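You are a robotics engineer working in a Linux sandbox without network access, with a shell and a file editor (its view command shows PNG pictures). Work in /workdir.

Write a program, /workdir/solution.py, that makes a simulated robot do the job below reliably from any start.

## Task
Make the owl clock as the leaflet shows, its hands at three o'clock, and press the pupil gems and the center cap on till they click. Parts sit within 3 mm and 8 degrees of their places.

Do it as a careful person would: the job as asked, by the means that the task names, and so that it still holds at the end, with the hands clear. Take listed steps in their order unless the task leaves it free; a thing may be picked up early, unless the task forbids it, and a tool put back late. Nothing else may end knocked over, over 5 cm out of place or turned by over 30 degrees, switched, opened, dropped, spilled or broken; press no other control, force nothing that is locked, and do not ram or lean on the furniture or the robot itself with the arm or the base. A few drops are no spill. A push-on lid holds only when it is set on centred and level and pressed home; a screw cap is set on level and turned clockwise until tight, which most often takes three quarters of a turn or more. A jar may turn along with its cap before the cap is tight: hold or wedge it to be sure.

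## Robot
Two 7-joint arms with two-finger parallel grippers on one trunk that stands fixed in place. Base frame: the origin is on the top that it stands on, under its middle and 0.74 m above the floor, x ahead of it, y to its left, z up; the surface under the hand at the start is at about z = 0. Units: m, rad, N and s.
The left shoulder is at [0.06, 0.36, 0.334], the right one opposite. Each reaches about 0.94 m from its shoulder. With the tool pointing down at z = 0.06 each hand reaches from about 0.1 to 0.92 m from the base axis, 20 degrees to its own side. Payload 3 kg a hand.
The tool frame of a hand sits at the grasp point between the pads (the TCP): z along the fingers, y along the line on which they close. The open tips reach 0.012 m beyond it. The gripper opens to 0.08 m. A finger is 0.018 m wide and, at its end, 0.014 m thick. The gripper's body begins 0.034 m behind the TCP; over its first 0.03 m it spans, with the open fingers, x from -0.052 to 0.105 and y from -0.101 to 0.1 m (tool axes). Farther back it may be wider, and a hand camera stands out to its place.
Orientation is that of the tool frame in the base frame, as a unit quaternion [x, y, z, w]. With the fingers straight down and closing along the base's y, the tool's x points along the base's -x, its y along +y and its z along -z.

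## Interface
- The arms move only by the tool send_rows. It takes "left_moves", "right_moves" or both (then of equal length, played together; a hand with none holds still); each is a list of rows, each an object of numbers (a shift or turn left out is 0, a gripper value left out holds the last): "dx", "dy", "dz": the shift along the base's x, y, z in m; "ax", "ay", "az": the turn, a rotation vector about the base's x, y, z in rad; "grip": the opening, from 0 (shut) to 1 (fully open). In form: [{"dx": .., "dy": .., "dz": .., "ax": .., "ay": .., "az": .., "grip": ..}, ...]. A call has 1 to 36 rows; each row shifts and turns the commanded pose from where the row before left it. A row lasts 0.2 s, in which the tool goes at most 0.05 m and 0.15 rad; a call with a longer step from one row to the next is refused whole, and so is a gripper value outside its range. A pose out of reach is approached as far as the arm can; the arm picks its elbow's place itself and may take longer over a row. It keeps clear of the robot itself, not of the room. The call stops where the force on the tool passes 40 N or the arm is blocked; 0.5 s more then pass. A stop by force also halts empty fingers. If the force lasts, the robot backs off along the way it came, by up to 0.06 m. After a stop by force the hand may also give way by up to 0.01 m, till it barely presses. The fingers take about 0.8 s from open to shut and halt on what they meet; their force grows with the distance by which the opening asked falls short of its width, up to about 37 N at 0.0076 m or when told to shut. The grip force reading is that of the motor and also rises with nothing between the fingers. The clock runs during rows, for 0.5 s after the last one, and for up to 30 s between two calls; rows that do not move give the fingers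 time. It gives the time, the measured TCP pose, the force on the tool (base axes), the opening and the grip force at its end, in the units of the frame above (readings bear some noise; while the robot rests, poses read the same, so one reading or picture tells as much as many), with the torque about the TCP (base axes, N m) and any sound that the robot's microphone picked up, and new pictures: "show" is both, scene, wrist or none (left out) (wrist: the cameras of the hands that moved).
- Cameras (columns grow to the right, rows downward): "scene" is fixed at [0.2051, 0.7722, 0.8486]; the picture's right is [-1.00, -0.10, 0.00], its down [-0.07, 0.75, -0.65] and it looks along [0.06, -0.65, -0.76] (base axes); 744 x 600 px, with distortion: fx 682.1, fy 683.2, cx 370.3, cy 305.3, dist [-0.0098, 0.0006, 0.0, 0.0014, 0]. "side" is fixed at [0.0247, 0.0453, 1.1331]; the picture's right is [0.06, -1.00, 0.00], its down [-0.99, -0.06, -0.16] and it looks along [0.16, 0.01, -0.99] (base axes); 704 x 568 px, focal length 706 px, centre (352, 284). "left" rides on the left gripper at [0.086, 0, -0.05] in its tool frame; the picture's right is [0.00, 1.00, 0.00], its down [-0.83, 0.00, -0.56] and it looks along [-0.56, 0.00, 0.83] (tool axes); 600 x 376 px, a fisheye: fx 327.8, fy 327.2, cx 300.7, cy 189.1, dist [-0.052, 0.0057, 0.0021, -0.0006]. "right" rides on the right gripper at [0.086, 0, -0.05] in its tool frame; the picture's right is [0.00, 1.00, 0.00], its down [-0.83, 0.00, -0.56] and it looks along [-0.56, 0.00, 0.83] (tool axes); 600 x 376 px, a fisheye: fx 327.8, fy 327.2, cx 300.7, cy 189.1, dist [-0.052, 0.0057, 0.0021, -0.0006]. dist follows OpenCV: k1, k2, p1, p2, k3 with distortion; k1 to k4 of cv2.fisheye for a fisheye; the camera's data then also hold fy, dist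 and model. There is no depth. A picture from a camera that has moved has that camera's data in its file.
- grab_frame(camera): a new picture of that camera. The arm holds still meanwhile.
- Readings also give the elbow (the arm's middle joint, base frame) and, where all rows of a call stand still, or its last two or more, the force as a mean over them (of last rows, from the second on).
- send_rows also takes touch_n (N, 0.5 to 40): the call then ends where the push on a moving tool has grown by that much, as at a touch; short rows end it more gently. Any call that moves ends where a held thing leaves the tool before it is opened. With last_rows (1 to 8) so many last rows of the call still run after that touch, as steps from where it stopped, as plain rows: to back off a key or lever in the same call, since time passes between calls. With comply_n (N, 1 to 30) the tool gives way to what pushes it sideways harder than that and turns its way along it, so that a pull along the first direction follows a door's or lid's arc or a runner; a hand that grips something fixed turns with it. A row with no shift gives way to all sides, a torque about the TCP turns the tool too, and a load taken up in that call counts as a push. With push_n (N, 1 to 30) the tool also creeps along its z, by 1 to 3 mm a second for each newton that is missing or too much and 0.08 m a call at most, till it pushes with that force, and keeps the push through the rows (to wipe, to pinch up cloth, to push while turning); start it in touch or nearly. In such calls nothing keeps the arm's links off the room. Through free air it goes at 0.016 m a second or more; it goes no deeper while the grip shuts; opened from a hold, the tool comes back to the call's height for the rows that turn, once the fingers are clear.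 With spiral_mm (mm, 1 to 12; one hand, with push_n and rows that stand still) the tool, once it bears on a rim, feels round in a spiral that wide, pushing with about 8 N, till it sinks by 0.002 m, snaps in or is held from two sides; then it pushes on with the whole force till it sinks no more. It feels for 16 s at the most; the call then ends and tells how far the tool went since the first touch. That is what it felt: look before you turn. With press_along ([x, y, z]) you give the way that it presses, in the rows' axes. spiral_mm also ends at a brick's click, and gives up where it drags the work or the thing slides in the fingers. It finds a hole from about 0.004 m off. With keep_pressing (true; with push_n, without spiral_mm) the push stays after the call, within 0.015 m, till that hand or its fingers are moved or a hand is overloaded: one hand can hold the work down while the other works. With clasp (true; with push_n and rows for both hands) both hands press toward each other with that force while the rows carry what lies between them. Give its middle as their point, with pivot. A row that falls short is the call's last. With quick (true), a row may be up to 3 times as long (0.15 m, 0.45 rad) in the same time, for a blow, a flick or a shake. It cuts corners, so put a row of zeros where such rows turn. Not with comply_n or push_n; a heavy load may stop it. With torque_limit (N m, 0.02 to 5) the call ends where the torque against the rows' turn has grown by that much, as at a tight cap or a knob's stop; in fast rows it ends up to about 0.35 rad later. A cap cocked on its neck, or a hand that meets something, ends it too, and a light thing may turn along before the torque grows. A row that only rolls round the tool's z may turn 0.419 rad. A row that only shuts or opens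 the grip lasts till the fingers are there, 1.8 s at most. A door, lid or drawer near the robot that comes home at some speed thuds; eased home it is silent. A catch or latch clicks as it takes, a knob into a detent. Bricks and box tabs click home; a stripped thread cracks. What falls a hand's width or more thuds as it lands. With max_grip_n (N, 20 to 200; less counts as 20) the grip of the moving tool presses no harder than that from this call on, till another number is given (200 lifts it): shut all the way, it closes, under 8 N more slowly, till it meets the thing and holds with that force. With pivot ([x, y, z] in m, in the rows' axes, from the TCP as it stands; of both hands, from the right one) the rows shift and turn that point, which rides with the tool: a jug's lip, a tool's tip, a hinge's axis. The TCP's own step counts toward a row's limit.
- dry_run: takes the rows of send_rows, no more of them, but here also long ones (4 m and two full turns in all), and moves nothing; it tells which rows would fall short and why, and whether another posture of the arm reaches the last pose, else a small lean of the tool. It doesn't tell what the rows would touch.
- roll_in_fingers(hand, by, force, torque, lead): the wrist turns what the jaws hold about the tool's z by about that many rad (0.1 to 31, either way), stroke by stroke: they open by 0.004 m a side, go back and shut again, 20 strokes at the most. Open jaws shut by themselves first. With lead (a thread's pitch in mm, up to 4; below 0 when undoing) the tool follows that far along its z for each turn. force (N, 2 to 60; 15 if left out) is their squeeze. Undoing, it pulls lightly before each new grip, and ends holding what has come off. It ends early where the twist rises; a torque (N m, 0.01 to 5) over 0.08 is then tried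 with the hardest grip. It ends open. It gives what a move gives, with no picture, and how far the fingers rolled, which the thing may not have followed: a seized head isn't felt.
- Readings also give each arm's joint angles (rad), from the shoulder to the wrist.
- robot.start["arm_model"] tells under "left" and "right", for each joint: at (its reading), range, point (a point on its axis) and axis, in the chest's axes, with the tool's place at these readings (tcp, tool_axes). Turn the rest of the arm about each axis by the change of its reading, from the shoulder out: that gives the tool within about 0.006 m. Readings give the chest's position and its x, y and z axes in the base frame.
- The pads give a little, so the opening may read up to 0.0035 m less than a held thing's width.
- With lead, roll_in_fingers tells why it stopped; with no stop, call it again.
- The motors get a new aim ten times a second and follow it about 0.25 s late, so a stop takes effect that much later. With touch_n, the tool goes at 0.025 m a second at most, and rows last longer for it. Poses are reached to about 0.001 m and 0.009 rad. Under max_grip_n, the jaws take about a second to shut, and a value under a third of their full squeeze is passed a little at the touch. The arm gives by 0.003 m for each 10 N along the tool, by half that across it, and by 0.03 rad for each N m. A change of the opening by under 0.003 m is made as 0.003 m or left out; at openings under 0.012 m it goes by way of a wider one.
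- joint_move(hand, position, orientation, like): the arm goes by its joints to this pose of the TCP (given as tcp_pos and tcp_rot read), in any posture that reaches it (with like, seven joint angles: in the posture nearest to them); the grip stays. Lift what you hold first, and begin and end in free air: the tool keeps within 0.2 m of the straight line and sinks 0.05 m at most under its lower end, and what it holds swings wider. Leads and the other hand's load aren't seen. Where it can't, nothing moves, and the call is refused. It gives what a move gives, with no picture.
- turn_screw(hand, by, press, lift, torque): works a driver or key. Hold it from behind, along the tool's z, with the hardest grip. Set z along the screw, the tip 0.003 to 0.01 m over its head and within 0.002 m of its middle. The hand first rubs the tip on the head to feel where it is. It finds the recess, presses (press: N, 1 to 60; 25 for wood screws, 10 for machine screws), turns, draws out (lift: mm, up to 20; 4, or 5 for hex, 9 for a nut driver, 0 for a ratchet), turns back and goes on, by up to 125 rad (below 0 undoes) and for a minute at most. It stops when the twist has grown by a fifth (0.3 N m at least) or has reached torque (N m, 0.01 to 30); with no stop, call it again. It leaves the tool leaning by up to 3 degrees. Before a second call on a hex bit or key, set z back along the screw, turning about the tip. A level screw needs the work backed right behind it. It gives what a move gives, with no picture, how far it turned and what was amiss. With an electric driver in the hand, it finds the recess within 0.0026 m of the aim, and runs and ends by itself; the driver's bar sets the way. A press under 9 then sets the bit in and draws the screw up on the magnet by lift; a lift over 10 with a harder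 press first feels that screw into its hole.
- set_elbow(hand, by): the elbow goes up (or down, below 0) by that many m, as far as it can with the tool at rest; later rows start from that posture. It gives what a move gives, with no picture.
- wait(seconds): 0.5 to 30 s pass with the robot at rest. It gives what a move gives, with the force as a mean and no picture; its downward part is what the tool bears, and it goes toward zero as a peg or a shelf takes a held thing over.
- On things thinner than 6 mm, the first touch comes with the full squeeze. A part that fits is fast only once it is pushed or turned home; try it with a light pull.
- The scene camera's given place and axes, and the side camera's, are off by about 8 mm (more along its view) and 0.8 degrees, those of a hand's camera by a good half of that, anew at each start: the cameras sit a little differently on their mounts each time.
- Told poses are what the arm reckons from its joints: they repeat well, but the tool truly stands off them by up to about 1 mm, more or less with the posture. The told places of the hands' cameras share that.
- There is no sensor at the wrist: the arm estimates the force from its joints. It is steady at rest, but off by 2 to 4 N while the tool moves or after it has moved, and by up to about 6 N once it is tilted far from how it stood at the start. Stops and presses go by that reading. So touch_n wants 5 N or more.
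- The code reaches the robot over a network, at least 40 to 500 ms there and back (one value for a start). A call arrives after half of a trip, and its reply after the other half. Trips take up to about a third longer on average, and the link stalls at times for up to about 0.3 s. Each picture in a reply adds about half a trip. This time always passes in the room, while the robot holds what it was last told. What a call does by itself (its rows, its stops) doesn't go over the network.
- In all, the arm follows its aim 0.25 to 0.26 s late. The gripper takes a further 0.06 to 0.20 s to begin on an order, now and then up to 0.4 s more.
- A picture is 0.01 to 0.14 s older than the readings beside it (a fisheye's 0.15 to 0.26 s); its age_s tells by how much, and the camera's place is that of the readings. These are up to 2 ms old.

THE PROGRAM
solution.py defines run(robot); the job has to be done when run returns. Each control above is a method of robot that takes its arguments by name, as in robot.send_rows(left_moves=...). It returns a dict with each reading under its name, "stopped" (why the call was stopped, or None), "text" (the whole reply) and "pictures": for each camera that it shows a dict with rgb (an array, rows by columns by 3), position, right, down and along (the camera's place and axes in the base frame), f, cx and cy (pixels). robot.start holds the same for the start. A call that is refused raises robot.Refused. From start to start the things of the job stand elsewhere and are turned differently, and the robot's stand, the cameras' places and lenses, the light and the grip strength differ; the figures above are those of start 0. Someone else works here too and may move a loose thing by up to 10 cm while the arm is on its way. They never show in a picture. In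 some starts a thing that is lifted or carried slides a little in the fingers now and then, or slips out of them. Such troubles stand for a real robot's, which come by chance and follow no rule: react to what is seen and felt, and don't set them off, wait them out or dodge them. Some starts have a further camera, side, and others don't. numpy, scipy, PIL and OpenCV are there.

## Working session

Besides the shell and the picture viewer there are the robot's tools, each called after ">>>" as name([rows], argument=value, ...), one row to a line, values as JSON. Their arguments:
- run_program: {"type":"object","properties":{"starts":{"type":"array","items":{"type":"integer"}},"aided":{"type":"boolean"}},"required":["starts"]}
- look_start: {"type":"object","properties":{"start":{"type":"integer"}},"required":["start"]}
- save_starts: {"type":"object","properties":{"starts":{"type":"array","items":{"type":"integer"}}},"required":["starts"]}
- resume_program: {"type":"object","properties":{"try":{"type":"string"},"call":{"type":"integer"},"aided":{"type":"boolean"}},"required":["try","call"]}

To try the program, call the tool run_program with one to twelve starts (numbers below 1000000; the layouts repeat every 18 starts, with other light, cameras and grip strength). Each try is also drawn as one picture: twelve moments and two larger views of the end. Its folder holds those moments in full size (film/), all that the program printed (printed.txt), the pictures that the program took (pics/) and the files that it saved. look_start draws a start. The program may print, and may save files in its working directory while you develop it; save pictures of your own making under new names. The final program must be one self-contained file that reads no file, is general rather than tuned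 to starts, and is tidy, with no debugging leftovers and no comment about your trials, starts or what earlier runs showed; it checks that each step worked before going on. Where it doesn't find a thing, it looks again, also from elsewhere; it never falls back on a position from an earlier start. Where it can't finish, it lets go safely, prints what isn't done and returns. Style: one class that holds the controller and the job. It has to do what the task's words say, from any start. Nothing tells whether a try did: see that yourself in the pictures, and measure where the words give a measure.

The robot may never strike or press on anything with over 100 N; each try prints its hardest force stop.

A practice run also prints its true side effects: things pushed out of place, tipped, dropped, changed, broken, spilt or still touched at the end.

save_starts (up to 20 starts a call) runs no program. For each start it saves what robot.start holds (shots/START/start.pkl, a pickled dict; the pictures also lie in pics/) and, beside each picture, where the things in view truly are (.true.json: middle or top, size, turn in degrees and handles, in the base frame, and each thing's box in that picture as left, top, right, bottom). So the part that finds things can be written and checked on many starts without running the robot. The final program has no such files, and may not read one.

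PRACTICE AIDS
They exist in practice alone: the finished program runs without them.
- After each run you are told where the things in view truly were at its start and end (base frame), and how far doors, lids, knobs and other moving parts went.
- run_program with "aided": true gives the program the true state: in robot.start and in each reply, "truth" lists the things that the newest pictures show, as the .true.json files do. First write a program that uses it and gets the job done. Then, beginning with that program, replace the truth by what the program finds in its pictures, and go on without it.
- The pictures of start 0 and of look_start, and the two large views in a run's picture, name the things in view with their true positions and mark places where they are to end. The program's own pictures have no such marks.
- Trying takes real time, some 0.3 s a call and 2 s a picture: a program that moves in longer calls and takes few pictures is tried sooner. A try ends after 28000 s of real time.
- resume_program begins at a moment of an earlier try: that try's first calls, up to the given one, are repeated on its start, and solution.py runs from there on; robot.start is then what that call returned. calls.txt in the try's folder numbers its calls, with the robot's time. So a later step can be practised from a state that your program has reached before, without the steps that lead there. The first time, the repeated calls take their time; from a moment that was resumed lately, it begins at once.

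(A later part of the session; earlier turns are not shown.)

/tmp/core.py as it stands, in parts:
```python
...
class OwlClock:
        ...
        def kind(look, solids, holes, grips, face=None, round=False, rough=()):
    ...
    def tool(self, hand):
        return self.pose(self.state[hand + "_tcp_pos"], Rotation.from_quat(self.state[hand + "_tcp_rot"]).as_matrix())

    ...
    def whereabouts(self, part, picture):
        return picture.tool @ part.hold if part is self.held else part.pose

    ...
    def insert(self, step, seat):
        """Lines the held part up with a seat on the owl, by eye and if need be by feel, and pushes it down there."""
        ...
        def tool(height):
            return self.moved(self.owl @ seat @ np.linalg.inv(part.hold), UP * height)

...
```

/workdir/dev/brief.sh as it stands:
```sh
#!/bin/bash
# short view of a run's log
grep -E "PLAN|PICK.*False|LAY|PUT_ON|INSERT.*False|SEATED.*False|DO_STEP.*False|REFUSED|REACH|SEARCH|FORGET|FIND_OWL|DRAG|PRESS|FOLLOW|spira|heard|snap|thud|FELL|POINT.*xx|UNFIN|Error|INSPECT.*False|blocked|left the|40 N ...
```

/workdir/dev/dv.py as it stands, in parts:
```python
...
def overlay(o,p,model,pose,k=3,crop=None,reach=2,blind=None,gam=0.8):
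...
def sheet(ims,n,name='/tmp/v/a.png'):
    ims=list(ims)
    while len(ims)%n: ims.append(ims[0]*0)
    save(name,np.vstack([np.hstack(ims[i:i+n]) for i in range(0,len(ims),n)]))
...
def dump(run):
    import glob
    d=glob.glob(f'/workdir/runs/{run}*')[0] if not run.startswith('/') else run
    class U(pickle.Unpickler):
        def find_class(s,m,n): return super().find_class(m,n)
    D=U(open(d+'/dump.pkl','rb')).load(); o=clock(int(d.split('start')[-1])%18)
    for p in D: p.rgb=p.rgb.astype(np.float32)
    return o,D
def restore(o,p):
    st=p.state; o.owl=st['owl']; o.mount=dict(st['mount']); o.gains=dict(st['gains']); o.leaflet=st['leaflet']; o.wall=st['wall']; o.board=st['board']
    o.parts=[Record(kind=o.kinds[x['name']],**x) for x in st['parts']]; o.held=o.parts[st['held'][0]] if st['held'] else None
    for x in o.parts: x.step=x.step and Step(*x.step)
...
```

>>> run_program(starts=[18,20,22,24,25,27,31,32,34], aided=true)

```text
start 18: the program ran to its end; ended at 758 s after 561 calls; force stops 0; side effects: none; picture: runs/014_start18/film.png
truly, at the start (base frame, m): owl clock body middle [0.325, 0.08, 0.036], turned -90.0 degrees; owl wing middle [0.367, 0.422, 0.01], turned 105.0 degrees; yellow eye disc middle [0.408, -0.059, 0.014], turned -165.0 degrees; owl foot middle [0.124, -0.021, 0.005], turned 88.0 degrees; owl wing middle [0.456, -0.223, 0.014], turned -15.0 degrees; teal eye disc middle [0.428, 0.293, 0.014], turned -19.0 degrees; owl foot middle [0.132, 0.124, 0.005], turned 154.0 degrees; owl beak middle [0.319, -0.07, 0.014], turned -70.0 degrees; hour hand middle [0.199, -0.05, 0.014], turned -7.0 degrees; minute hand middle [0.223, -0.159, 0.014], turned 8.0 degrees; pupil gem middle [0.31, 0.225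, 0.016], turned -90.0 degrees; pupil gem middle [0.289, 0.262, 0.016], turned -166.0 degrees; center cap middle [0.372, -0.124, 0.016], turned 48.0 degrees; owl clock leaflet middle [0.595, 0.08, 0.133], turned -90.0 degrees; beige project board middle [0.325, 0.08, 0.005], turned -90.0 degrees
truly, at the end (base frame, m): owl clock body middle [0.325, 0.079, 0.036], turned -91.0 degrees; owl wing middle [0.302, 0.155, 0.039], turned -93.0 degrees; yellow eye disc middle [0.4, 0.112, 0.039], turned 173.0 degrees; owl foot middle [0.213, 0.052, 0.039], turned -91.0 degrees; owl wing middle [0.298, 0.004, 0.039], turned -90.0 degrees; teal eye disc middle [0.398, 0.044, 0.039], turned -94.0 degrees; owl foot middle [0.214, 0.112, 0.039], turned -91.0 degrees; owl beak middle [0.361, 0.079, 0.039], turned -91.0 degrees; hour hand middle [0.29, 0.069, 0.04], turned 177.0 degrees; minute hand middle [0.307, 0.079, 0.049], turned -90.0 degrees; pupil gem middle [0.4, 0.111, 0.05], turned -158.0 degrees; pupil gem middle [0.398, 0.043, 0.05], turned -78.0 degrees; center cap middle [0.29, 0.08, 0.061], turned 109.0 degrees
The owl clock is made.

start 20: the program ran to its end; ended at 792 s after 568 calls; force stops 0; side effects: none; picture: runs/014_start20/film.png
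truly, at the start (base frame, m): owl clock body middle [0.325, -0.02, 0.036], turned -90.0 degrees; owl wing middle [0.41, 0.304, 0.014], turned 81.0 degrees; yellow eye disc middle [0.424, -0.212, 0.014], turned -73.0 degrees; owl foot middle [0.167, 0.212, 0.014], turned 143.0 degrees; owl wing middle [0.298, -0.348, 0.014], turned 53.0 degrees; teal eye disc middle [0.432, 0.159, 0.014], turned -172.0 degrees; owl foot middle [0.159, 0.094, 0.012], turned 19.0 degrees; owl beak middle [0.355, -0.183, 0.014], turned 41.0 degrees; hour hand middle [0.119, -0.113, 0.005], turned -23.0 degrees; minute hand middle [0.212, -0.249, 0.014], turned -113.0 degrees; pupil gem middle [0.285, 0.109, 0.016], turned 163.0 degrees; pupil gem middle [0.305, 0.148, 0.016], turned -166.0 degrees; center cap middle [0.32, -0.225, 0.016], turned -90.0 degrees; owl clock leaflet middle [0.595, -0.02, 0.133], turned -90.0 degrees; beige project board middle [0.325, -0.02, 0.005], turned -90.0 degrees
truly, at the end (base frame, m): owl clock body middle [0.326, -0.022, 0.036], turned -90.0 degrees; owl wing middle [0.302, 0.053, 0.039], turned -92.0 degrees; yellow eye disc middle [0.401, 0.012, 0.039], turned -39.0 degrees; owl foot middle [0.215, 0.008, 0.039], turned -90.0 degrees; owl wing middle [0.302, -0.097, 0.039], turned -88.0 degrees; teal eye disc middle [0.401, -0.055, 0.039], turned 160.0 degrees; owl foot middle [0.215, -0.052, 0.039], turned -90.0 degrees; owl beak middle [0.364, -0.022, 0.039], turned -90.0 degrees; hour hand middle [0.292, -0.032, 0.04], turned -180.0 degrees; minute hand middle [0.309, -0.022, 0.049], turned -91.0 degrees; pupil gem middle [0.401, 0.013, 0.05], turned 82.0 degrees; pupil gem middle [0.401, -0.055, 0.05], turned 118.0 degrees; center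 cap middle [0.292, -0.022, 0.061], turned -63.0 degrees
The owl clock is made.

start 22: the program ran to its end; ended at 1063 s after 790 calls; force stops 2, the hardest at 40 N; side effects: none; picture: runs/014_start22/film.png
truly, at the start (base frame, m): owl clock body middle [0.325, -0.02, 0.036], turned -90.0 degrees; owl wing middle [0.382, 0.271, 0.014], turned -48.0 degrees; yellow eye disc middle [0.43, -0.177, 0.014], turned 34.0 degrees; owl foot middle [0.162, -0.124, 0.013], turned -169.0 degrees; owl wing middle [0.374, -0.35, 0.014], turned 171.0 degrees; teal eye disc middle [0.375, 0.12, 0.014], turned -65.0 degrees; owl foot middle [0.199, 0.189, 0.014], turned -123.0 degrees; owl beak middle [0.319, -0.171, 0.014], turned -70.0 degrees; hour hand middle [0.206, -0.167, 0.014], turned -98.0 degrees; minute hand middle [0.172, -0.223, 0.014], turned 173.0 degrees; pupil gem middle [0.276, 0.098, 0.016], turned -41.0 degrees; pupil gem middle [0.311, 0.134, 0.016], turned 86.0 degrees; center cap middle [0.32, -0.225, 0.016], turned -90.0 degrees; owl clock leaflet middle [0.595, -0.02, 0.133], turned -90.0 degrees; beige project board middle [0.325, -0.02, 0.005], turned -90.0 degrees
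truly, at the end (base frame, m): owl clock body middle [0.312, -0.022, 0.036], turned -90.0 degrees; owl wing middle [0.288, 0.054, 0.039], turned -93.0 degrees; yellow eye disc middle [0.386, 0.012, 0.039], turned 72.0 degrees; owl foot middle [0.201, -0.051, 0.039], turned -90.0 degrees; owl wing middle [0.287, -0.097, 0.039], turned -88.0 degrees; teal eye disc middle [0.386, -0.056, 0.039], turned -58.0 degrees; owl foot middle [0.201, 0.009, 0.039], turned -90.0 degrees; owl beak middle [0.349, -0.022, 0.039], turned -90.0 degrees; hour hand middle [0.278, -0.032, 0.04], turned -173.0 degrees; minute hand middle [0.294, -0.019, 0.049], turned -82.0 degrees; pupil gem middle [0.386, -0.056, 0.05], turned -121.0 degrees; pupil gem middle [0.386, 0.012, 0.05], turned 38.0 degrees; center cap middle [0.291, -0.059, 0.042], turned -18.0 degrees
  return _methods._mean(a, axis=axis, dtype=dtype,
  ret = ret.dtype.type(ret / rcount)
Not done: hour hand, minute hand, cap

start 24: the program ran to its end; ended at 1542 s after 1149 calls; force stops 1, the hardest at 40 N; side effects: none; picture: runs/014_start24/film.png
truly, at the start (base frame, m): owl clock body middle [0.325, -0.02, 0.036], turned -90.0 degrees; owl wing middle [0.337, 0.29, 0.014], turned 0.0 degrees; yellow eye disc middle [0.435, -0.222, 0.014], turned -13.0 degrees; owl foot middle [0.247, 0.315, 0.012], turned -162.0 degrees; owl wing middle [0.416, -0.35, 0.014], turned -26.0 degrees; teal eye disc middle [0.405, 0.186, 0.014], turned 83.0 degrees; owl foot middle [0.174, 0.247, 0.014], turned 30.0 degrees; owl beak middle [0.319, -0.171, 0.014], turned -70.0 degrees; hour hand middle [0.127, -0.138, 0.005], turned -124.0 degrees; minute hand middle [0.08, -0.247, 0.005], turned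 117.0 degrees; pupil gem middle [0.305, 0.099, 0.016], turned -19.0 degrees; pupil gem middle [0.274, 0.159, 0.016], turned 126.0 degrees; center cap middle [0.336, -0.233, 0.016], turned -49.0 degrees; owl clock leaflet middle [0.595, -0.02, 0.133], turned -90.0 degrees
truly, at the end (base frame, m): owl clock body middle [0.27, 0.01, 0.036], turned -89.0 degrees; owl wing middle [0.245, 0.085, 0.039], turned -91.0 degrees; yellow eye disc middle [0.344, 0.045, 0.039], turned 16.0 degrees; owl foot middle [0.159, -0.022, 0.039], turned -89.0 degrees; owl wing middle [0.247, -0.066, 0.039], turned -87.0 degrees; teal eye disc middle [0.345, -0.022, 0.039], turned 115.0 degrees; owl foot middle [0.159, 0.039, 0.039], turned -90.0 degrees; owl beak middle [0.307, 0.011, 0.039], turned -89.0 degrees; hour hand middle [0.234, -0.001, 0.04], turned 176.0 degrees; minute hand middle [0.252, 0.007, 0.049], turned -98.0 degrees; pupil gem middle [0.345, -0.022, 0.05], turned 37.0 degrees; pupil gem middle [0.344, 0.046, 0.05], turned 69.0 degrees; center cap middle [0.254, 0.022, 0.042], turned 164.0 degrees
Not done: minute hand, cap

start 25: the program ran to its end; ended at 910 s after 614 calls; force stops 0; side effects: none; picture: runs/014_start25/film.png
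truly, at the start (base frame, m): owl clock body middle [0.325, -0.02, 0.036], turned -90.0 degrees; owl wing middle [0.379, 0.315, 0.013], turned 158.0 degrees; yellow eye disc middle [0.448, -0.215, 0.014], turned 29.0 degrees; owl foot middle [0.235, 0.276, 0.014], turned -142.0 degrees; owl wing middle [0.338, -0.336, 0.014], turned 106.0 degrees; teal eye disc middle [0.371, 0.144, 0.014], turned 154.0 degrees; owl foot middle [0.166, 0.231, 0.014], turned -33.0 degrees; owl beak middle [0.408, -0.141, 0.014], turned 93.0 degrees; hour hand middle [0.154, -0.147, 0.01], turned 64.0 degrees; minute hand middle [0.171, -0.24, 0.014], turned 17.0 degrees; pupil gem middle [0.295, 0.143, 0.016], turned 147.0 degrees; pupil gem middle [0.31, 0.18, 0.016], turned -90.0 degrees; center cap middle [0.32, -0.225, 0.016], turned -90.0 degrees; owl clock leaflet middle [0.595, -0.02, 0.133], turned -90.0 degrees; beige project board middle [0.325, -0.02, 0.005], turned -90.0 degrees
truly, at the end (base frame, m): owl clock body middle [0.324, -0.021, 0.036], turned -91.0 degrees; owl wing middle [0.3, 0.055, 0.039], turned -93.0 degrees; yellow eye disc middle [0.398, 0.012, 0.039], turned 44.0 degrees; owl foot middle [0.212, -0.049, 0.039], turned -91.0 degrees; owl wing middle [0.298, -0.096, 0.039], turned -89.0 degrees; teal eye disc middle [0.397, -0.056, 0.039], turned 59.0 degrees; owl foot middle [0.213, 0.01, 0.039], turned -91.0 degrees; owl beak middle [0.36, -0.022, 0.039], turned -91.0 degrees; hour hand middle [0.288, -0.031, 0.04], turned 179.0 degrees; minute hand middle [0.307, -0.02, 0.049], turned -89.0 degrees; pupil gem middle [0.398, 0.012, 0.05], turned 74.0 degrees; pupil gem middle [0.397, -0.056, 0.05], turned -160.0 degrees; center cap middle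 [0.289, -0.02, 0.061], turned -23.0 degrees
The owl clock is made.

start 27: the program ran to its end; ended at 397 s after 277 calls; force stops 0; side effects: none; picture: runs/014_start27/film.png
truly, at the start (base frame, m): owl clock body middle [0.325, 0.08, 0.036], turned -90.0 degrees; owl wing middle [0.424, 0.394, 0.014], turned -29.0 degrees; yellow eye disc middle [0.394, -0.074, 0.014], turned 6.0 degrees; owl foot middle [0.262, 0.205, 0.014], turned 14.0 degrees; owl wing middle [0.417, -0.181, 0.014], turned -6.0 degrees; teal eye disc middle [0.39, 0.217, 0.014], turned -166.0 degrees; owl foot middle [0.137, 0.205, 0.005], turned 138.0 degrees; owl beak middle [0.319, -0.07, 0.014], turned -70.0 degrees; hour hand middle [0.164, -0.053, 0.014], turned 105.0 degrees; minute hand middle [0.077, -0.094, 0.005], turned 40.0 degrees; pupil gem middle [0.31, 0.225, 0.016], turned -90.0 degrees; pupil gem middle [0.303, 0.304, 0.016], turned 38.0 degrees; center cap middle [0.32, -0.125, 0.016], turned -90.0 degrees; owl clock leaflet middle [0.6, 0.077, 0.133], turned -91.0 degrees; beige project board middle [0.325, 0.08, 0.005], turned -90.0 degrees
truly, at the end (base frame, m): owl clock body middle [0.347, 0.011, 0.036], turned -87.0 degrees; owl wing middle [0.327, -0.066, 0.039], turned -85.0 degrees; yellow eye disc middle [0.394, -0.074, 0.014], turned 6.0 degrees; owl foot middle [0.234, 0.036, 0.039], turned -87.0 degrees; owl wing middle [0.318, 0.086, 0.039], turned -89.0 degrees; teal eye disc middle [0.39, 0.217, 0.014], turned -166.0 degrees; owl foot middle [0.238, -0.024, 0.039], turned -86.0 degrees; owl beak middle [0.319, -0.07, 0.014], turned -70.0 degrees; hour hand middle [0.164, -0.053, 0.014], turned 105.0 degrees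; minute hand middle [0.077, -0.094, 0.005], turned 40.0 degrees; pupil gem middle [0.31, 0.225, 0.016], turned -90.0 degrees; pupil gem middle [0.303, 0.304, 0.016], turned 38.0 degrees; center cap middle [0.32, -0.125, 0.016], turned -90.0 degrees
Not done: beak, yellow eye, teal eye, gem, gem, hour hand, minute hand, cap

start 31: the program ran to its end; ended at 856 s after 649 calls; force stops 0; side effects: none; picture: runs/014_start31/film.png
truly, at the start (base frame, m): owl clock body middle [0.325, -0.02, 0.036], turned -90.0 degrees; owl wing middle [0.405, 0.322, 0.012], turned 169.0 degrees; yellow eye disc middle [0.436, -0.155, 0.014], turned 89.0 degrees; owl foot middle [0.146, 0.015, 0.005], turned 173.0 degrees; owl wing middle [0.432, -0.308, 0.014], turned -34.0 degrees; teal eye disc middle [0.316, 0.174, 0.014], turned -131.0 degrees; owl foot middle [0.179, 0.229, 0.014], turned 36.0 degrees; owl beak middle [0.319, -0.17, 0.014], turned -70.0 degrees; hour hand middle [0.15, -0.074, 0.009], turned 98.0 degrees; minute hand middle [0.252, -0.168, 0.014], turned 146.0 degrees; pupil gem middle [0.288, 0.112, 0.016], turned 140.0 degrees; pupil gem middle [0.303, 0.27, 0.016], turned 109.0 degrees; center cap middle [0.32, -0.225, 0.016], turned -90.0 degrees; owl clock leaflet middle [0.595, -0.02, 0.133], turned -90.0 degrees; beige project board middle [0.325, -0.02, 0.005], turned -90.0 degrees
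truly, at the end (base frame, m): owl clock body middle [0.322, -0.021, 0.036], turned -91.0 degrees; owl wing middle [0.299, 0.056, 0.039], turned -93.0 degrees; yellow eye disc middle [0.398, 0.013, 0.039], turned 121.0 degrees; owl foot middle [0.212, 0.011, 0.039], turned -91.0 degrees; owl wing middle [0.297, -0.096, 0.039], turned -89.0 degrees; teal eye disc middle [0.396, -0.056, 0.039], turned 112.0 degrees; owl foot middle [0.211, -0.049, 0.039], turned -91.0 degrees; owl beak middle [0.359, -0.021, 0.039], turned -90.0 degrees; hour hand middle [0.291, -0.03, 0.04], turned -162.0 degrees; minute hand middle [0.305, -0.02, 0.049], turned -90.0 degrees; pupil gem middle [0.397, 0.013, 0.05], turned 99.0 degrees; pupil gem middle [0.396, -0.055, 0.05], turned -160.0 degrees; center cap middle [0.288, -0.02, 0.061], turned -46.0 degrees
Not done: hour hand

start 32: the program ran to its end; ended at 899 s after 642 calls; force stops 0; side effects: none; picture: runs/014_start32/film.png
truly, at the start (base frame, m): owl clock body middle [0.325, 0.08, 0.036], turned -90.0 degrees; owl wing middle [0.418, 0.35, 0.014], turned -46.0 degrees; yellow eye disc middle [0.394, -0.128, 0.014], turned -59.0 degrees; owl foot middle [0.157, 0.069, 0.01], turned 102.0 degrees; owl wing middle [0.311, -0.249, 0.014], turned 151.0 degrees; teal eye disc middle [0.44, 0.226, 0.014], turned 10.0 degrees; owl foot middle [0.156, 0.206, 0.01], turned -77.0 degrees; owl beak middle [0.319, -0.071, 0.014], turned -70.0 degrees; hour hand middle [0.257, -0.056, 0.014], turned -104.0 degrees; minute hand middle [0.104, -0.054, 0.005], turned 65.0 degrees; pupil gem middle [0.287, 0.217, 0.016], turned 31.0 degrees; pupil gem middle [0.31, 0.28, 0.016], turned -90.0 degrees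; center cap middle [0.32, -0.125, 0.016], turned -90.0 degrees; owl clock leaflet middle [0.595, 0.08, 0.133], turned -90.0 degrees; beige project board middle [0.325, 0.08, 0.005], turned -90.0 degrees
truly, at the end (base frame, m): owl clock body middle [0.325, 0.079, 0.036], turned -91.0 degrees; owl wing middle [0.3, 0.155, 0.039], turned -93.0 degrees; yellow eye disc middle [0.4, 0.112, 0.039], turned -4.0 degrees; owl foot middle [0.213, 0.05, 0.039], turned -91.0 degrees; owl wing middle [0.299, 0.004, 0.039], turned -88.0 degrees; teal eye disc middle [0.398, 0.044, 0.039], turned -92.0 degrees; owl foot middle [0.214, 0.111, 0.039], turned -91.0 degrees; owl beak middle [0.361, 0.079, 0.039], turned -91.0 degrees; hour hand middle [0.29, 0.069, 0.04], turned 179.0 degrees; minute hand middle [0.308, 0.079, 0.049], turned -91.0 degrees; pupil gem middle [0.399, 0.112, 0.05], turned -50.0 degrees; pupil gem middle [0.399, 0.044, 0.05], turned -21.0 degrees; center cap middle [0.29, 0.08, 0.061], turned -45.0 degrees
The owl clock is made.

start 34: the program ran to its end; ended at 890 s after 658 calls; force stops 0; side effects: none; picture: runs/014_start34/film.png
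truly, at the start (base frame, m): owl clock body middle [0.325, -0.07, 0.036], turned -90.0 degrees; owl wing middle [0.315, 0.242, 0.014], turned -119.0 degrees; yellow eye disc middle [0.4, -0.245, 0.014], turned -90.0 degrees; owl foot middle [0.253, 0.096, 0.014], turned -118.0 degrees; owl wing middle [0.416, -0.326, 0.014], turned -85.0 degrees; teal eye disc middle [0.383, 0.134, 0.014], turned -12.0 degrees; owl foot middle [0.182, 0.235, 0.014], turned -5.0 degrees; owl beak middle [0.343, -0.216, 0.014], turned -93.0 degrees; hour hand middle [0.264, -0.213, 0.014], turned 0.0 degrees; minute hand middle [0.21, -0.322, 0.014], turned -48.0 degrees; pupil gem middle [0.31, 0.075, 0.016], turned -90.0 degrees; pupil gem middle [0.295, 0.113, 0.016], turned 1.0 degrees; center cap middle [0.32, -0.275, 0.016], turned -90.0 degrees; owl clock leaflet middle [0.595, -0.07, 0.133], turned -90.0 degrees
truly, at the end (base frame, m): owl clock body middle [0.318, -0.072, 0.036], turned -92.0 degrees; owl wing middle [0.296, 0.005, 0.039], turned -94.0 degrees; yellow eye disc middle [0.394, -0.039, 0.039], turned -38.0 degrees; owl foot middle [0.208, -0.038, 0.039], turned -92.0 degrees; owl wing middle [0.292, -0.146, 0.039], turned -90.0 degrees; teal eye disc middle [0.392, -0.107, 0.039], turned -69.0 degrees; owl foot middle [0.207, -0.098, 0.039], turned -92.0 degrees; owl beak middle [0.356, -0.072, 0.039], turned -91.0 degrees; hour hand middle [0.284, -0.081, 0.04], turned 179.0 degrees; minute hand middle [0.302, -0.071, 0.049], turned -91.0 degrees; pupil gem middle [0.394, -0.039, 0.05], turned -31.0 degrees; pupil gem middle [0.392, -0.107, 0.05], turned -53.0 degrees; center cap middle [0.284, -0.07, 0.061], turned 167.0 degrees
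The owl clock is made.
```

```bash
cd /workdir && for s in 22 31; do echo == $s; dev/brief.sh runs/014_start$s 150 | grep -v "PUT_ON.*True\|snap\|FELL" | head -70; done
```

```text
== 22
 6 #4 FIND_OWL .. -> pic0
 86 #52 PLAN wing[384.4 274.4 8.4] h42 l0 -> way(right True tot0.6 g0.5 w33 at[390. 280. 23.] z[0.0, -0.0, -1.0] yaw42)
 128 #89 PLAN wing[ 373.8 -352.5 7.6] h-99 l10 TILTED -> way(right False tot2.1 g1.1 w33 at[ 372. -368. 21.] z[-0.03, 0.0, -1.0] yaw81)
 158 #114 LAY wing -> None
 167 #121 PLAN wing[334.2 227.5 8.7] h0 l0 -> way(right True tot0.6 g0.5 w33 at[342. 228. 23.] z[-0.0, 0.0, -1.0] yaw0)
 212 #159 PLAN foot[ 164.7 -126.9 8.9] h-82 l27 TILTED -> way(left False tot1.3 g1.1 w23 at[ 159. -123. 24.] z[-0.28, -0.12, -0.95] yaw7)
 250 #186 LAY foot -> None
 263 #194 PLAN foot[202.2 187.2 8.9] h-33 l0 -> way(right True tot0.6 g0.5 w36 at[200. 189. 23.] z[0.0, 0.0, -1.0] yaw147)
 320 #236 PLAN foot[ 329.7 -293. 8.8] h-44 l0 -> way(left True tot1.9 g1.2 w36 at[ 327. -291. 25.] z[0.11, -0.1, -0.99] yaw136)
 374 #277 PLAN beak[ 319.7 -170. 8.7] h20 l0 -> way(left True tot0.6 g0.5 w24 at[ 325. -168. 23.] z[0.0, -0.0, -1.0] yaw20)
 414 #314 PLAN yellow eye[ 430.3 -176.8 8.9] h73 l0 -> way(left True tot0.6 g0.5 w52 at[ 430. -177. 23.] z[-0.0, -0.0, -1.0] yaw-40)
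 456 #352 PLAN teal eye[375.3 120. 8.6] h37 l0 -> way(left True tot0.5 g0.5 w52 at[375. 120. 23.] z[-0.0, -0.0, -1.0] yaw-30)
 461 #357 PICK teal eye[375.3 120. 8.6] h37 l0 -> False
 470 #364 PLAN teal eye[423.1 96.4 8.6] h84 l0 -> way(left True tot0.5 g0.5 w52 at[423. 96. 23.] z[-0.0, -0.0, -1.0] yaw-51)
 511 #401 PLAN gem[311.1 134.3 8.8] h135 l0 -> way(right True tot0.6 g0.5 w18 at[311. 134. 23.] z[-0.0, 0.0, -1.0] yaw45)
 566 #443 PLAN gem[275.7 98.5 8.4] h153 l0 -> way(right True tot0.5 g0.5 w18 at[276. 98. 23.] z[-0.0, 0.0, -1.0] yaw85)
 597 #471 send r False push_=12 spira=3.5 z58.8 [0. 0. 0.] [0. 0. 0.] F[-1.3 -1.9 5.8] w17.8
 618 #484 PLAN hour hand[ 196.2 -164.6 8.6] h-8 l0 -> way(left True tot0.6 g0.5 w18 at[ 196. -165. 23.] z[-0.0, -0.0, -1.0] yaw-8)
 676 #530 PLAN minute hand[ 174.5 -205.8 8.7] h-97 l0 -> way(left True tot1.3 g1.2 w18 at[ 174. -206. 25.] z[-0.02, -0.15, -0.99] yaw-97)
 723 #571 PLAN cap[ 320.5 -224.5 8.8] h15 l0 -> way(left True tot0.6 g0.5 w16 at[ 320. -224. 23.] z[-0.0, -0.0, -1.0] yaw-52)
 746 #594 FOLLOW_HOLD pic138 -> True
 770 #599 send l False push_=12 spira=3.5 z67.8 [0. 0. 0.] [0. 0. 0.] F[ 8. -1.5 6.2] w14.3
 775 #601 INSERT cap -> False
 775 #601 PUT_ON cap -> False
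 786 #610 LAY cap -> None
 794 #617 PLAN cap[ 327.8 -160.1 8.7] h22 l0 -> way(left True tot0.6 g0.5 w16 at[ 328. -160. 23.] z[-0.0, -0.0, -1.0] yaw-46)
 818 #640 FOLLOW_HOLD pic147 -> True
 842 #645 send l False push_=12 spira=3.5 z67.2 [0. 0. 0.] [0. 0. 0.] F[ 6.9 -0.4 6.8] w14.3
 846 #647 INSERT cap -> False
 846 #647 PUT_ON cap -> False
 858 #656 LAY cap -> None
 866 #663 PLAN cap[ 324.8 -160.1 9.1] h18 l0 -> way(left True tot0.1 g0.0 w16 at[ 325. -160. 23.] z[-0.0, -0.0, -1.0] yaw-49)
 889 #686 FOLLOW_HOLD pic156 -> True
 903 #691 send l False push_=12 spira=3.5 z60.4 [0. 0. 0.] [0. 0. 0.] F[ 2.9 -1.3 1.7] w14.3
 916 #700 REPLY send_rows stopped in row 3 (left hand): the force on the tool passed its limit at 40 N (the readings 
 924 #706 REPLY send_rows stopped in row 3 (left hand): the force on the tool passed its limit at 40 N (the readings 
 926 #707 PRESS cap[289. -22. 48.7] h68 l1 -> None
 927 #709 SEATED cap[289. -22. 48.7] h68 l1 -> False
 933 #712 SEATED cap[289. -22. 48.7] h68 l1 -> False
 953 #724 FORGET cap[289. -22. 48.7] h68 l1 -> None
 953 #724 INSPECT cap[289. -22. 48.7] h68 l1 -> False
1047 #782 SEARCH cap -> None
1047 #782 DO_STEP cap -> False
1051 #785 SEATED gem[386. -55.7 42. ] h-0 l0 -> False
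1057 #788 UNFINISHED -> ..
== 31
 7 #4 FIND_OWL .. -> pic0
 87 #52 PLAN wing[403.4 317.5 7.5] h-102 l8 TILTED -> way(right False tot1.3 g1.0 w33 at[401. 311. 25.] z[0.04, -0.01, -1.0] yaw-101)
 117 #71 FOLLOW_HOLD pic19 -> True
 126 #79 LAY wing -> None
 135 #86 PLAN wing[409.1 127.5 8.5] h-1 l0 -> way(right True tot0.6 g0.5 w33 at[417. 127. 23.] z[0.0, 0.0, -1.0] yaw-1)
 175 #123 PLAN wing[ 433.5 -305. 8.5] h56 l0 -> way(left True tot0.7 g0.5 w33 at[ 438. -298. 23.] z[0.0, -0.0, -1.0] yaw56)
 235 #168 PLAN foot[145.2 10.3 -0.1] h-97 l0 -> way(left True tot1.5 g0.0 w23 at[146. 14. 14.] z[-0.0, -0.0, -1.0] yaw173)
 281 #207 PLAN foot[176.5 231.4 8.7] h126 l0 -> way(right True tot2.2 g1.2 w36 at[178. 229. 24.] z[-0.09, 0.12, -0.99] yaw126)
 339 #248 PLAN beak[ 318.9 -170.6 9. ] h20 l0 -> way(left True tot0.1 g0.0 w23 at[ 324. -169. 23.] z[-0.0, 0.0, -1.0] yaw20)
 394 #290 PLAN yellow eye[ 435.3 -156. 9.2] h35 l0 -> way(left True tot0.1 g0.0 w52 at[ 435. -156. 24.] z[-0.0, -0.0, -1.0] yaw-32)
 435 #327 PLAN teal eye[315.8 173. 8.7] h50 l0 -> way(right True tot0.1 g0.0 w52 at[316. 173. 23.] z[0.0, -0.0, -1.0] yaw73)
 486 #368 PLAN gem[287.1 111.7 8.7] h156 l0 -> way(right True tot0.1 g0.0 w18 at[287. 112. 23.] z[0.0, -0.0, -1.0] yaw44)
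 530 #407 PLAN gem[302.4 269.6 8.6] h158 l0 -> way(right True tot1.3 g1.1 w18 at[302. 266. 23.] z[0.0, 0.0, -1.0] yaw-89)
 559 #427 FOLLOW_HOLD pic99 -> True
 581 #445 PLAN hour hand[160.2 -72.5 7.4] h-170 l15 TILTED -> way(left False tot0.4 g0.2 w18 at[158. -75. 21.] z[0.1, 0.15, -0.98] yaw146)
 625 #474 LAY hour hand -> None
 637 #481 PLAN hour hand[328.4 138.9 8.8] h-136 l0 -> way(right True tot0.1 g0.0 w18 at[328. 139. 23.] z[0.0, -0.0, -1.0] yaw44)
 696 #525 PLAN minute hand[ 261.7 -154.1 8.9] h-124 l0 -> way(left True tot0.1 g0.0 w18 at[ 262. -154. 23.] z[-0.0, -0.0, -1.0] yaw-79)
 731 #552 FOLLOW_HOLD pic126 -> True
 800 #605 PLAN cap[ 319.1 -226.1 9. ] h47 l0 -> way(left True tot0.1 g0.0 w16 at[ 319. -226. 23.] z[-0.0, -0.0, -1.0] yaw-65)
 821 #625 FOLLOW_HOLD pic138 -> True
 844 #643 SEATED foot[214.4 9.9 33.3] h-1 l0 -> False
 850 #646 UNFINISHED -> ..
```

```bash
cd /workdir && awk '$1>=723 && $1<=935' runs/014_start22/log.txt | sed -e 's/  */ /g' | cut -c1-175 | grep -v "RECOGN\|keep_track" | head -90
```

```text
 723 #571 INSPECT cap[ 320.5 -224.5 8.8] h15 l0 -> True
 723 #571 PLAN cap[ 320.5 -224.5 8.8] h15 l0 -> way(left True tot0.6 g0.5 w16 at[ 320. -224. 23.] z[-0.0, -0.0, -1.0] yaw-52)
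 727 #573 send l True grip z115.2 [-0.4 -0.5 0.2] [-0. 0.1 -0. ] F[ 0.4 -1.8 -0.5] w27.8
 729 #576 fit pick gold [133] s0.89 n54 [-0.1 -0. 0.2] [ 0. -0. -0.]
 731 #577 send l True touch=12 z47.6 [ 0.2 -0.3 -0.7] [-0. 0.1 -0. ] F[ 0.9 -0.7 0.6] w27.8
 732 #579 fit pick gold [133, 134] s0.89 n122 [-0.3 -0. 0.3] [ 0. -0. -0.]
 734 #580 send l True touch=12 z22.5 [ 0.2 -0. -0.6] [-0. 0.1 -0. ] F[0.5 0. 0.4] w27.8
 735 #582 fit pick gold [133, 134, 135] s0.90 n203 [-0.2 0. 0.5] [0. 0. 0.]
 735 #582 fit pick gold [135] s0.88 n77 [-0.3 0.1 -0. ] [0. 0. 0.]
 736 #583 send l True grip z22.7 [ 0.2 -0. -0.4] [-0. 0.1 -0. ] F[ 0.5 -0.1 0.5] w15.1
 737 #585 fit pick gold [136] s1.00 n43 [-0.5 0.6 -0. ] [0. 0. 0.]
 737 #585 fit pick gold [136] s0.98 n42 [-0.2 0. 0.3] [0. 0.5 0. ]
 740 #587 PICK cap[ 320.8 -224.9 8.3] h15 l0 -> True
 744 #591 fit follow_hold gold [137] s0.45 n21 [1.7 0.2 0.1] [ 0. -0.5 -0. ]
 744 #591 fit insert owl [137] s0.99 n300 [ 0.1 0.1 -0.3] [-0.1 0.1 -0. ]
 746 #594 fit follow_hold gold [138] s0.56 n24 [ 4.5 0.1 -4.2] [ 0. -1.6 -0. ]
 746 #594 FOLLOW_HOLD pic138 -> True
 746 #594 fit insert owl [137, 138] s0.98 n582 [ 0. 0.1 -0.3] [-0.1 0.1 -0. ]
 748 #595 send l True touch=12 z78.9 [-0.3 0.1 0.1] [-0.2 -0.1 -0. ] F[ 0.9 -2.5 -0.9] w15.1
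 749 #596 send l True touch=12 z74.9 [ 1. -0.2 1.1] [-0.3 -0.1 0.1] F[ 0.9 -1.8 3.5] w14.9
 749 #597 REPLY send_rows stopped in row 3 (left hand): the force on the tool changed by as much as was asked; the c 
 750 #597 send l False touch=10 z74.1 [ 1. -0.3 13. ] [-0.2 0. -0. ] F[-0.2 -0.8 0.6] w14.9
 753 #598 send l False push_=12 z70.4 [0. 0. 0.] [0. 0. 0.] F[ 4.9 1.5 11.9] w14.3
 770 #599 send l False push_=12 spira=3.5 z67.8 [0. 0. 0.] [0. 0. 0.] F[ 8. -1.5 6.2] w14.3
 774 #600 send l False push_=12 z67.5 [0. 0. 0.] [0. 0. 0.] F[ 6.4 1.1 11.5] w14.3
 775 #601 FELL left [0.88, 0.215, 0.131, 2.571, 0.003, 0.37, 1.014] [-1.133, -0.564, 0.737, 2.599, -0.052, 1.141, -1.525] room 113 time_s: 774.6 / left_tcp_pos: [0.292, -0.018
 775 #601 send l False z86.3 [-2. 1.3 -5.4] [ 0.2 0.2 -0. ] F[ 2.1 -1.3 -1.1] w14.3
 775 #601 INSERT cap -> False
 775 #601 PUT_ON cap -> False
 779 #605 fit follow_hold gold [139] s0.12 n5 [-12.4 0. 6.6] [0. 1.3 0. ]
 782 #607 send l True touch=12 z33.2 [ 0.2 -0.3 0.8] [-0.1 0.1 0.2] F[-0.9 -1.6 0.2] w14.3
 782 #608 REPLY send_rows stopped in row 5 (left hand): the force on the tool changed by as much as was asked; the c 
 784 #608 send l False touch=6 z23.4 [0.3 0.1 3. ] [-0.1 0.1 0.2] F[-0.2 0.3 2.7] w14.3
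 785 #609 send l True grip z23.3 [-0.1 0. -0.1] [0. 0. 0.] F[ 0.1 -0.1 1.8] w26.5
 786 #610 LAY cap -> None
 794 #617 INSPECT cap[ 327.8 -160.1 8.7] h22 l0 -> True
 794 #617 PLAN cap[ 327.8 -160.1 8.7] h22 l0 -> way(left True tot0.6 g0.5 w16 at[ 328. -160. 23.] z[-0.0, -0.0, -1.0] yaw-46)
 798 #619 send l True grip z114.9 [-0.1 -0.3 -0.1] [ 0.1 -0. 0.1] F[ 1.6 -1.5 -1.5] w26.5
 800 #622 fit pick gold [142] s0.90 n55 [-0.2 0.2 0.1] [ 0. 0. -0.]
 802 #623 send l True touch=12 z48.1 [ 0.8 0. -0.2] [ 0.1 -0. -0. ] F[-0.6 -0.8 0.6] w26.5
 803 #625 fit pick gold [142, 143] s0.91 n124 [-0.1 0.1 0.3] [0. 0. 0.]
 805 #626 send l True touch=12 z23.2 [-0.1 -0.2 0.1] [ 0.1 -0. -0. ] F[0.3 0.6 1.2] w26.5
 806 #628 fit pick gold [142, 143, 144] s0.91 n204 [-0.2 -0. 0.5] [0. 0. 0.]
 806 #628 fit pick gold [144] s0.89 n78 [-0.2 0. -0. ] [0. 0. 0.]
 808 #629 send l True grip z23.1 [-0. 0.1 -0. ] [ 0.1 -0. -0. ] F[0.6 0.5 0.9] w14.3
 809 #631 fit pick gold [145] s1.00 n40 [-0.4 0.5 0. ] [0. 0. 0.]
 809 #631 fit pick gold [145] s1.00 n40 [-0.1 -0. 0.2] [0. 0.8 0. ]
 811 #633 PICK cap[ 328.3 -160.2 8.3] h22 l0 -> True
 815 #637 fit follow_hold gold [146] s0.53 n20 [ 0.4 -0. -0.6] [-0. 0.3 -0. ]
 815 #637 fit insert owl [146] s0.94 n307 [-6.7 -0. -0.1] [-0.1 0. -0.6]
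 818 #640 fit follow_hold gold [147] s0.69 n27 [ 4.7 0. -4.7] [-0. -1. -0.]
 818 #640 FOLLOW_HOLD pic147 -> True
 818 #640 fit insert owl [146, 147] s0.99 n600 [-0. 0. -0.2] [-0.1 0.1 0. ]
 819 #641 send l True touch=12 z78.7 [ 0.5 -0.8 -0.2] [-0. -0.2 -0.1] F[ 1.1 -1.2 -0.9] w14.3
 820 #642 send l True touch=12 z75.6 [0.4 0.4 1.7] [-0. -0.2 -0.1] F[2. 1.1 5.7] w14.3
 820 #643 REPLY send_rows stopped in row 4 (left hand): the force on the tool changed by as much as was asked; the c 
 821 #643 send l False touch=10 z73.5 [ 0.6 0.2 12.3] [ 0.1 -0.1 -0.1] F[ 0.7 -2.2 0.3] w14.3
 825 #644 send l False push_=12 z69.9 [0. 0. 0.] [0. 0. 0.] F[-1.1 3.9 12. ] w14.3
 842 #645 send l False push_=12 spira=3.5 z67.2 [0. 0. 0.] [0. 0. 0.] F[ 6.9 -0.4 6.8] w14.3
 845 #646 send l False push_=12 z66.8 [0. 0. 0.] [0. 0. 0.] F[ 7.3 -0.2 13.1] w14.3
 846 #647 FELL left [0.894, 0.213, 0.131, 2.585, -0.037, 0.346, 1.066] [-1.131, -0.562, 0.735, 2.599, -0.054, 1.141, -1.524] room 104 time_s: 846.1 / left_tcp_pos: [0.2852, -0
 846 #647 send l False z85.8 [-2.7 0.6 -5.2] [ 0.1 0.3 -0. ] F[ 0.4 -0.9 -1.7] w14.3
 846 #647 INSERT cap -> False
 846 #647 PUT_ON cap -> False
 850 #651 fit follow_hold gold [148] s0.15 n6 [-13.1 -0.1 7. ] [-0. 1.3 -0. ]
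 854 #653 send l True touch=12 z32.6 [-0.4 -0.2 0.2] [-0.2 0.2 0.2] F[-1. -2.6 0.8] w14.3
 854 #654 REPLY send_rows stopped in row 5 (left hand): the force on the tool changed by as much as was asked; the c 
 856 #654 send l False touch=6 z23.1 [-0.6 -0.1 2.7] [-0.1 0.2 0.2] F[-0.9 -2.1 0.4] w14.3
 856 #655 send l True grip z23.1 [0. 0. 0.] [0. 0. 0.] F[-0.6 -2.3 0.2] w25.4
 858 #656 LAY cap -> None
 866 #663 INSPECT cap[ 324.8 -160.1 9.1] h18 l0 -> True
 866 #663 PLAN cap[ 324.8 -160.1 9.1] h18 l0 -> way(left True tot0.1 g0.0 w16 at[ 325. -160. 23.] z[-0.0, -0.0, -1.0] yaw-49)
 870 #665 send l True grip z115.3 [0.3 0.1 0.3] [-0. -0.1 -0.1] F[-0.5 -1.9 -1.6] w25.4
 871 #668 fit pick gold [151] s0.84 n51 [-0.1 0.3 0.2] [ 0. 0. -0.]
 874 #669 send l True touch=12 z47.9 [-0.3 -0.2 -0.3] [-0. -0.1 -0.1] F[ 0.1 -1.4 0.7] w25.4
 875 #671 fit pick gold [151, 152] s0.88 n120 [-0.1 -0.1 0.4] [0. 0. 0.]
 877 #672 send l True touch=12 z23.0 [-0.4 -0.2 -0. ] [-0. -0.1 -0.1] F[ 1. -0.9 0.1] w25.4
 878 #674 fit pick gold [151, 152, 153] s0.87 n196 [-0.3 0.1 0.6] [0. 0. 0.]
 878 #674 fit pick gold [153] s0.84 n74 [-0.3 0.1 0. ] [0. 0. 0.]
 879 #675 send l True grip z23.0 [-0.5 -0.1 -0. ] [-0. -0.1 -0.1] F[ 1. -0.9 0. ] w14.3
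 880 #677 fit pick gold [154] s1.00 n39 [-0.1 0. 0. ] [0. 0. 0.]
 880 #677 fit pick gold [154] s1.00 n39 [-0.4 -0. 0.5] [ 0. 0.6 -0. ]
 883 #679 PICK cap[ 325.3 -160.3 8.5] h18 l0 -> True
 887 #683 fit follow_hold gold [155] s0.28 n11 [-0. -0. 0.2] [-0. 0.1 0. ]
 887 #683 fit insert owl [155] s0.94 n308 [-6.4 -2.3 -0.2] [-0. 0.1 -0.2]
 889 #686 fit follow_hold gold [156] s0.66 n25 [ 6.1 -0. -5.8] [-0. -1.2 -0. ]
 889 #686 FOLLOW_HOLD pic156 -> True
 889 #686 fit insert owl [155, 156] s0.99 n595 [ 0.1 -0.1 -0.2] [-0.1 0.1 0. ]
 890 #687 send l True touch=12 z77.4 [ 0.1 -0.2 -0.1] [ 0.2 -0.1 -0.1] F[ 0.7 -2.4 0.2] w14.3
 891 #688 send l True touch=12 z75.6 [ 0.4 -0.7 3.1] [ 0.2 -0.1 -0.1] F[-1.1 1.4 7. ] w14.3
```

```bash
cd /workdir && cat > /tmp/t1.py <<'E'
import sys; sys.path.insert(0,'/workdir/dev')
from dv import *
ims=[]
o,D=dump('014_start22')
for n in (135,136,137,138,146,147,155,156):
    p=D[n]; restore(o,p)
    cap=[x for x in o.parts if x.name=='cap'][0]
    pose=o.whereabouts(cap,p) if not o.held else p.tool@cap.sight
    ims.append(overlay(o,p,cap.kind.model,pose,k=2.5,crop=250))
    t=[t for t in p.truth if 'cap' in t['name']]
    if t: print(n,p.by,(np.array(t[0]['centre'])-p.tool[:3,3])@p.tool[:3,:3]*1e3,t[0]['tilt'])
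sheet(ims,4)
E
rm -f /tmp/v/a.png; python /tmp/t1.py
```

```text
135 pick [ 0.33 -0.74  6.9 ] 0
136 pick [-0.29  0.05  6.7 ] 0
137 insert [ 0.41 -0.08  6.2 ] 0
138 insert [0.21 0.11 6.2 ] 0
146 insert [ 0.3  -0.58  6.5 ] 0
147 insert [0.09 0.1  7.2 ] 0
155 insert [ 0.07 -0.31  6.6 ] 0
156 insert [-0.33 -0.11  6.7 ] 0
```

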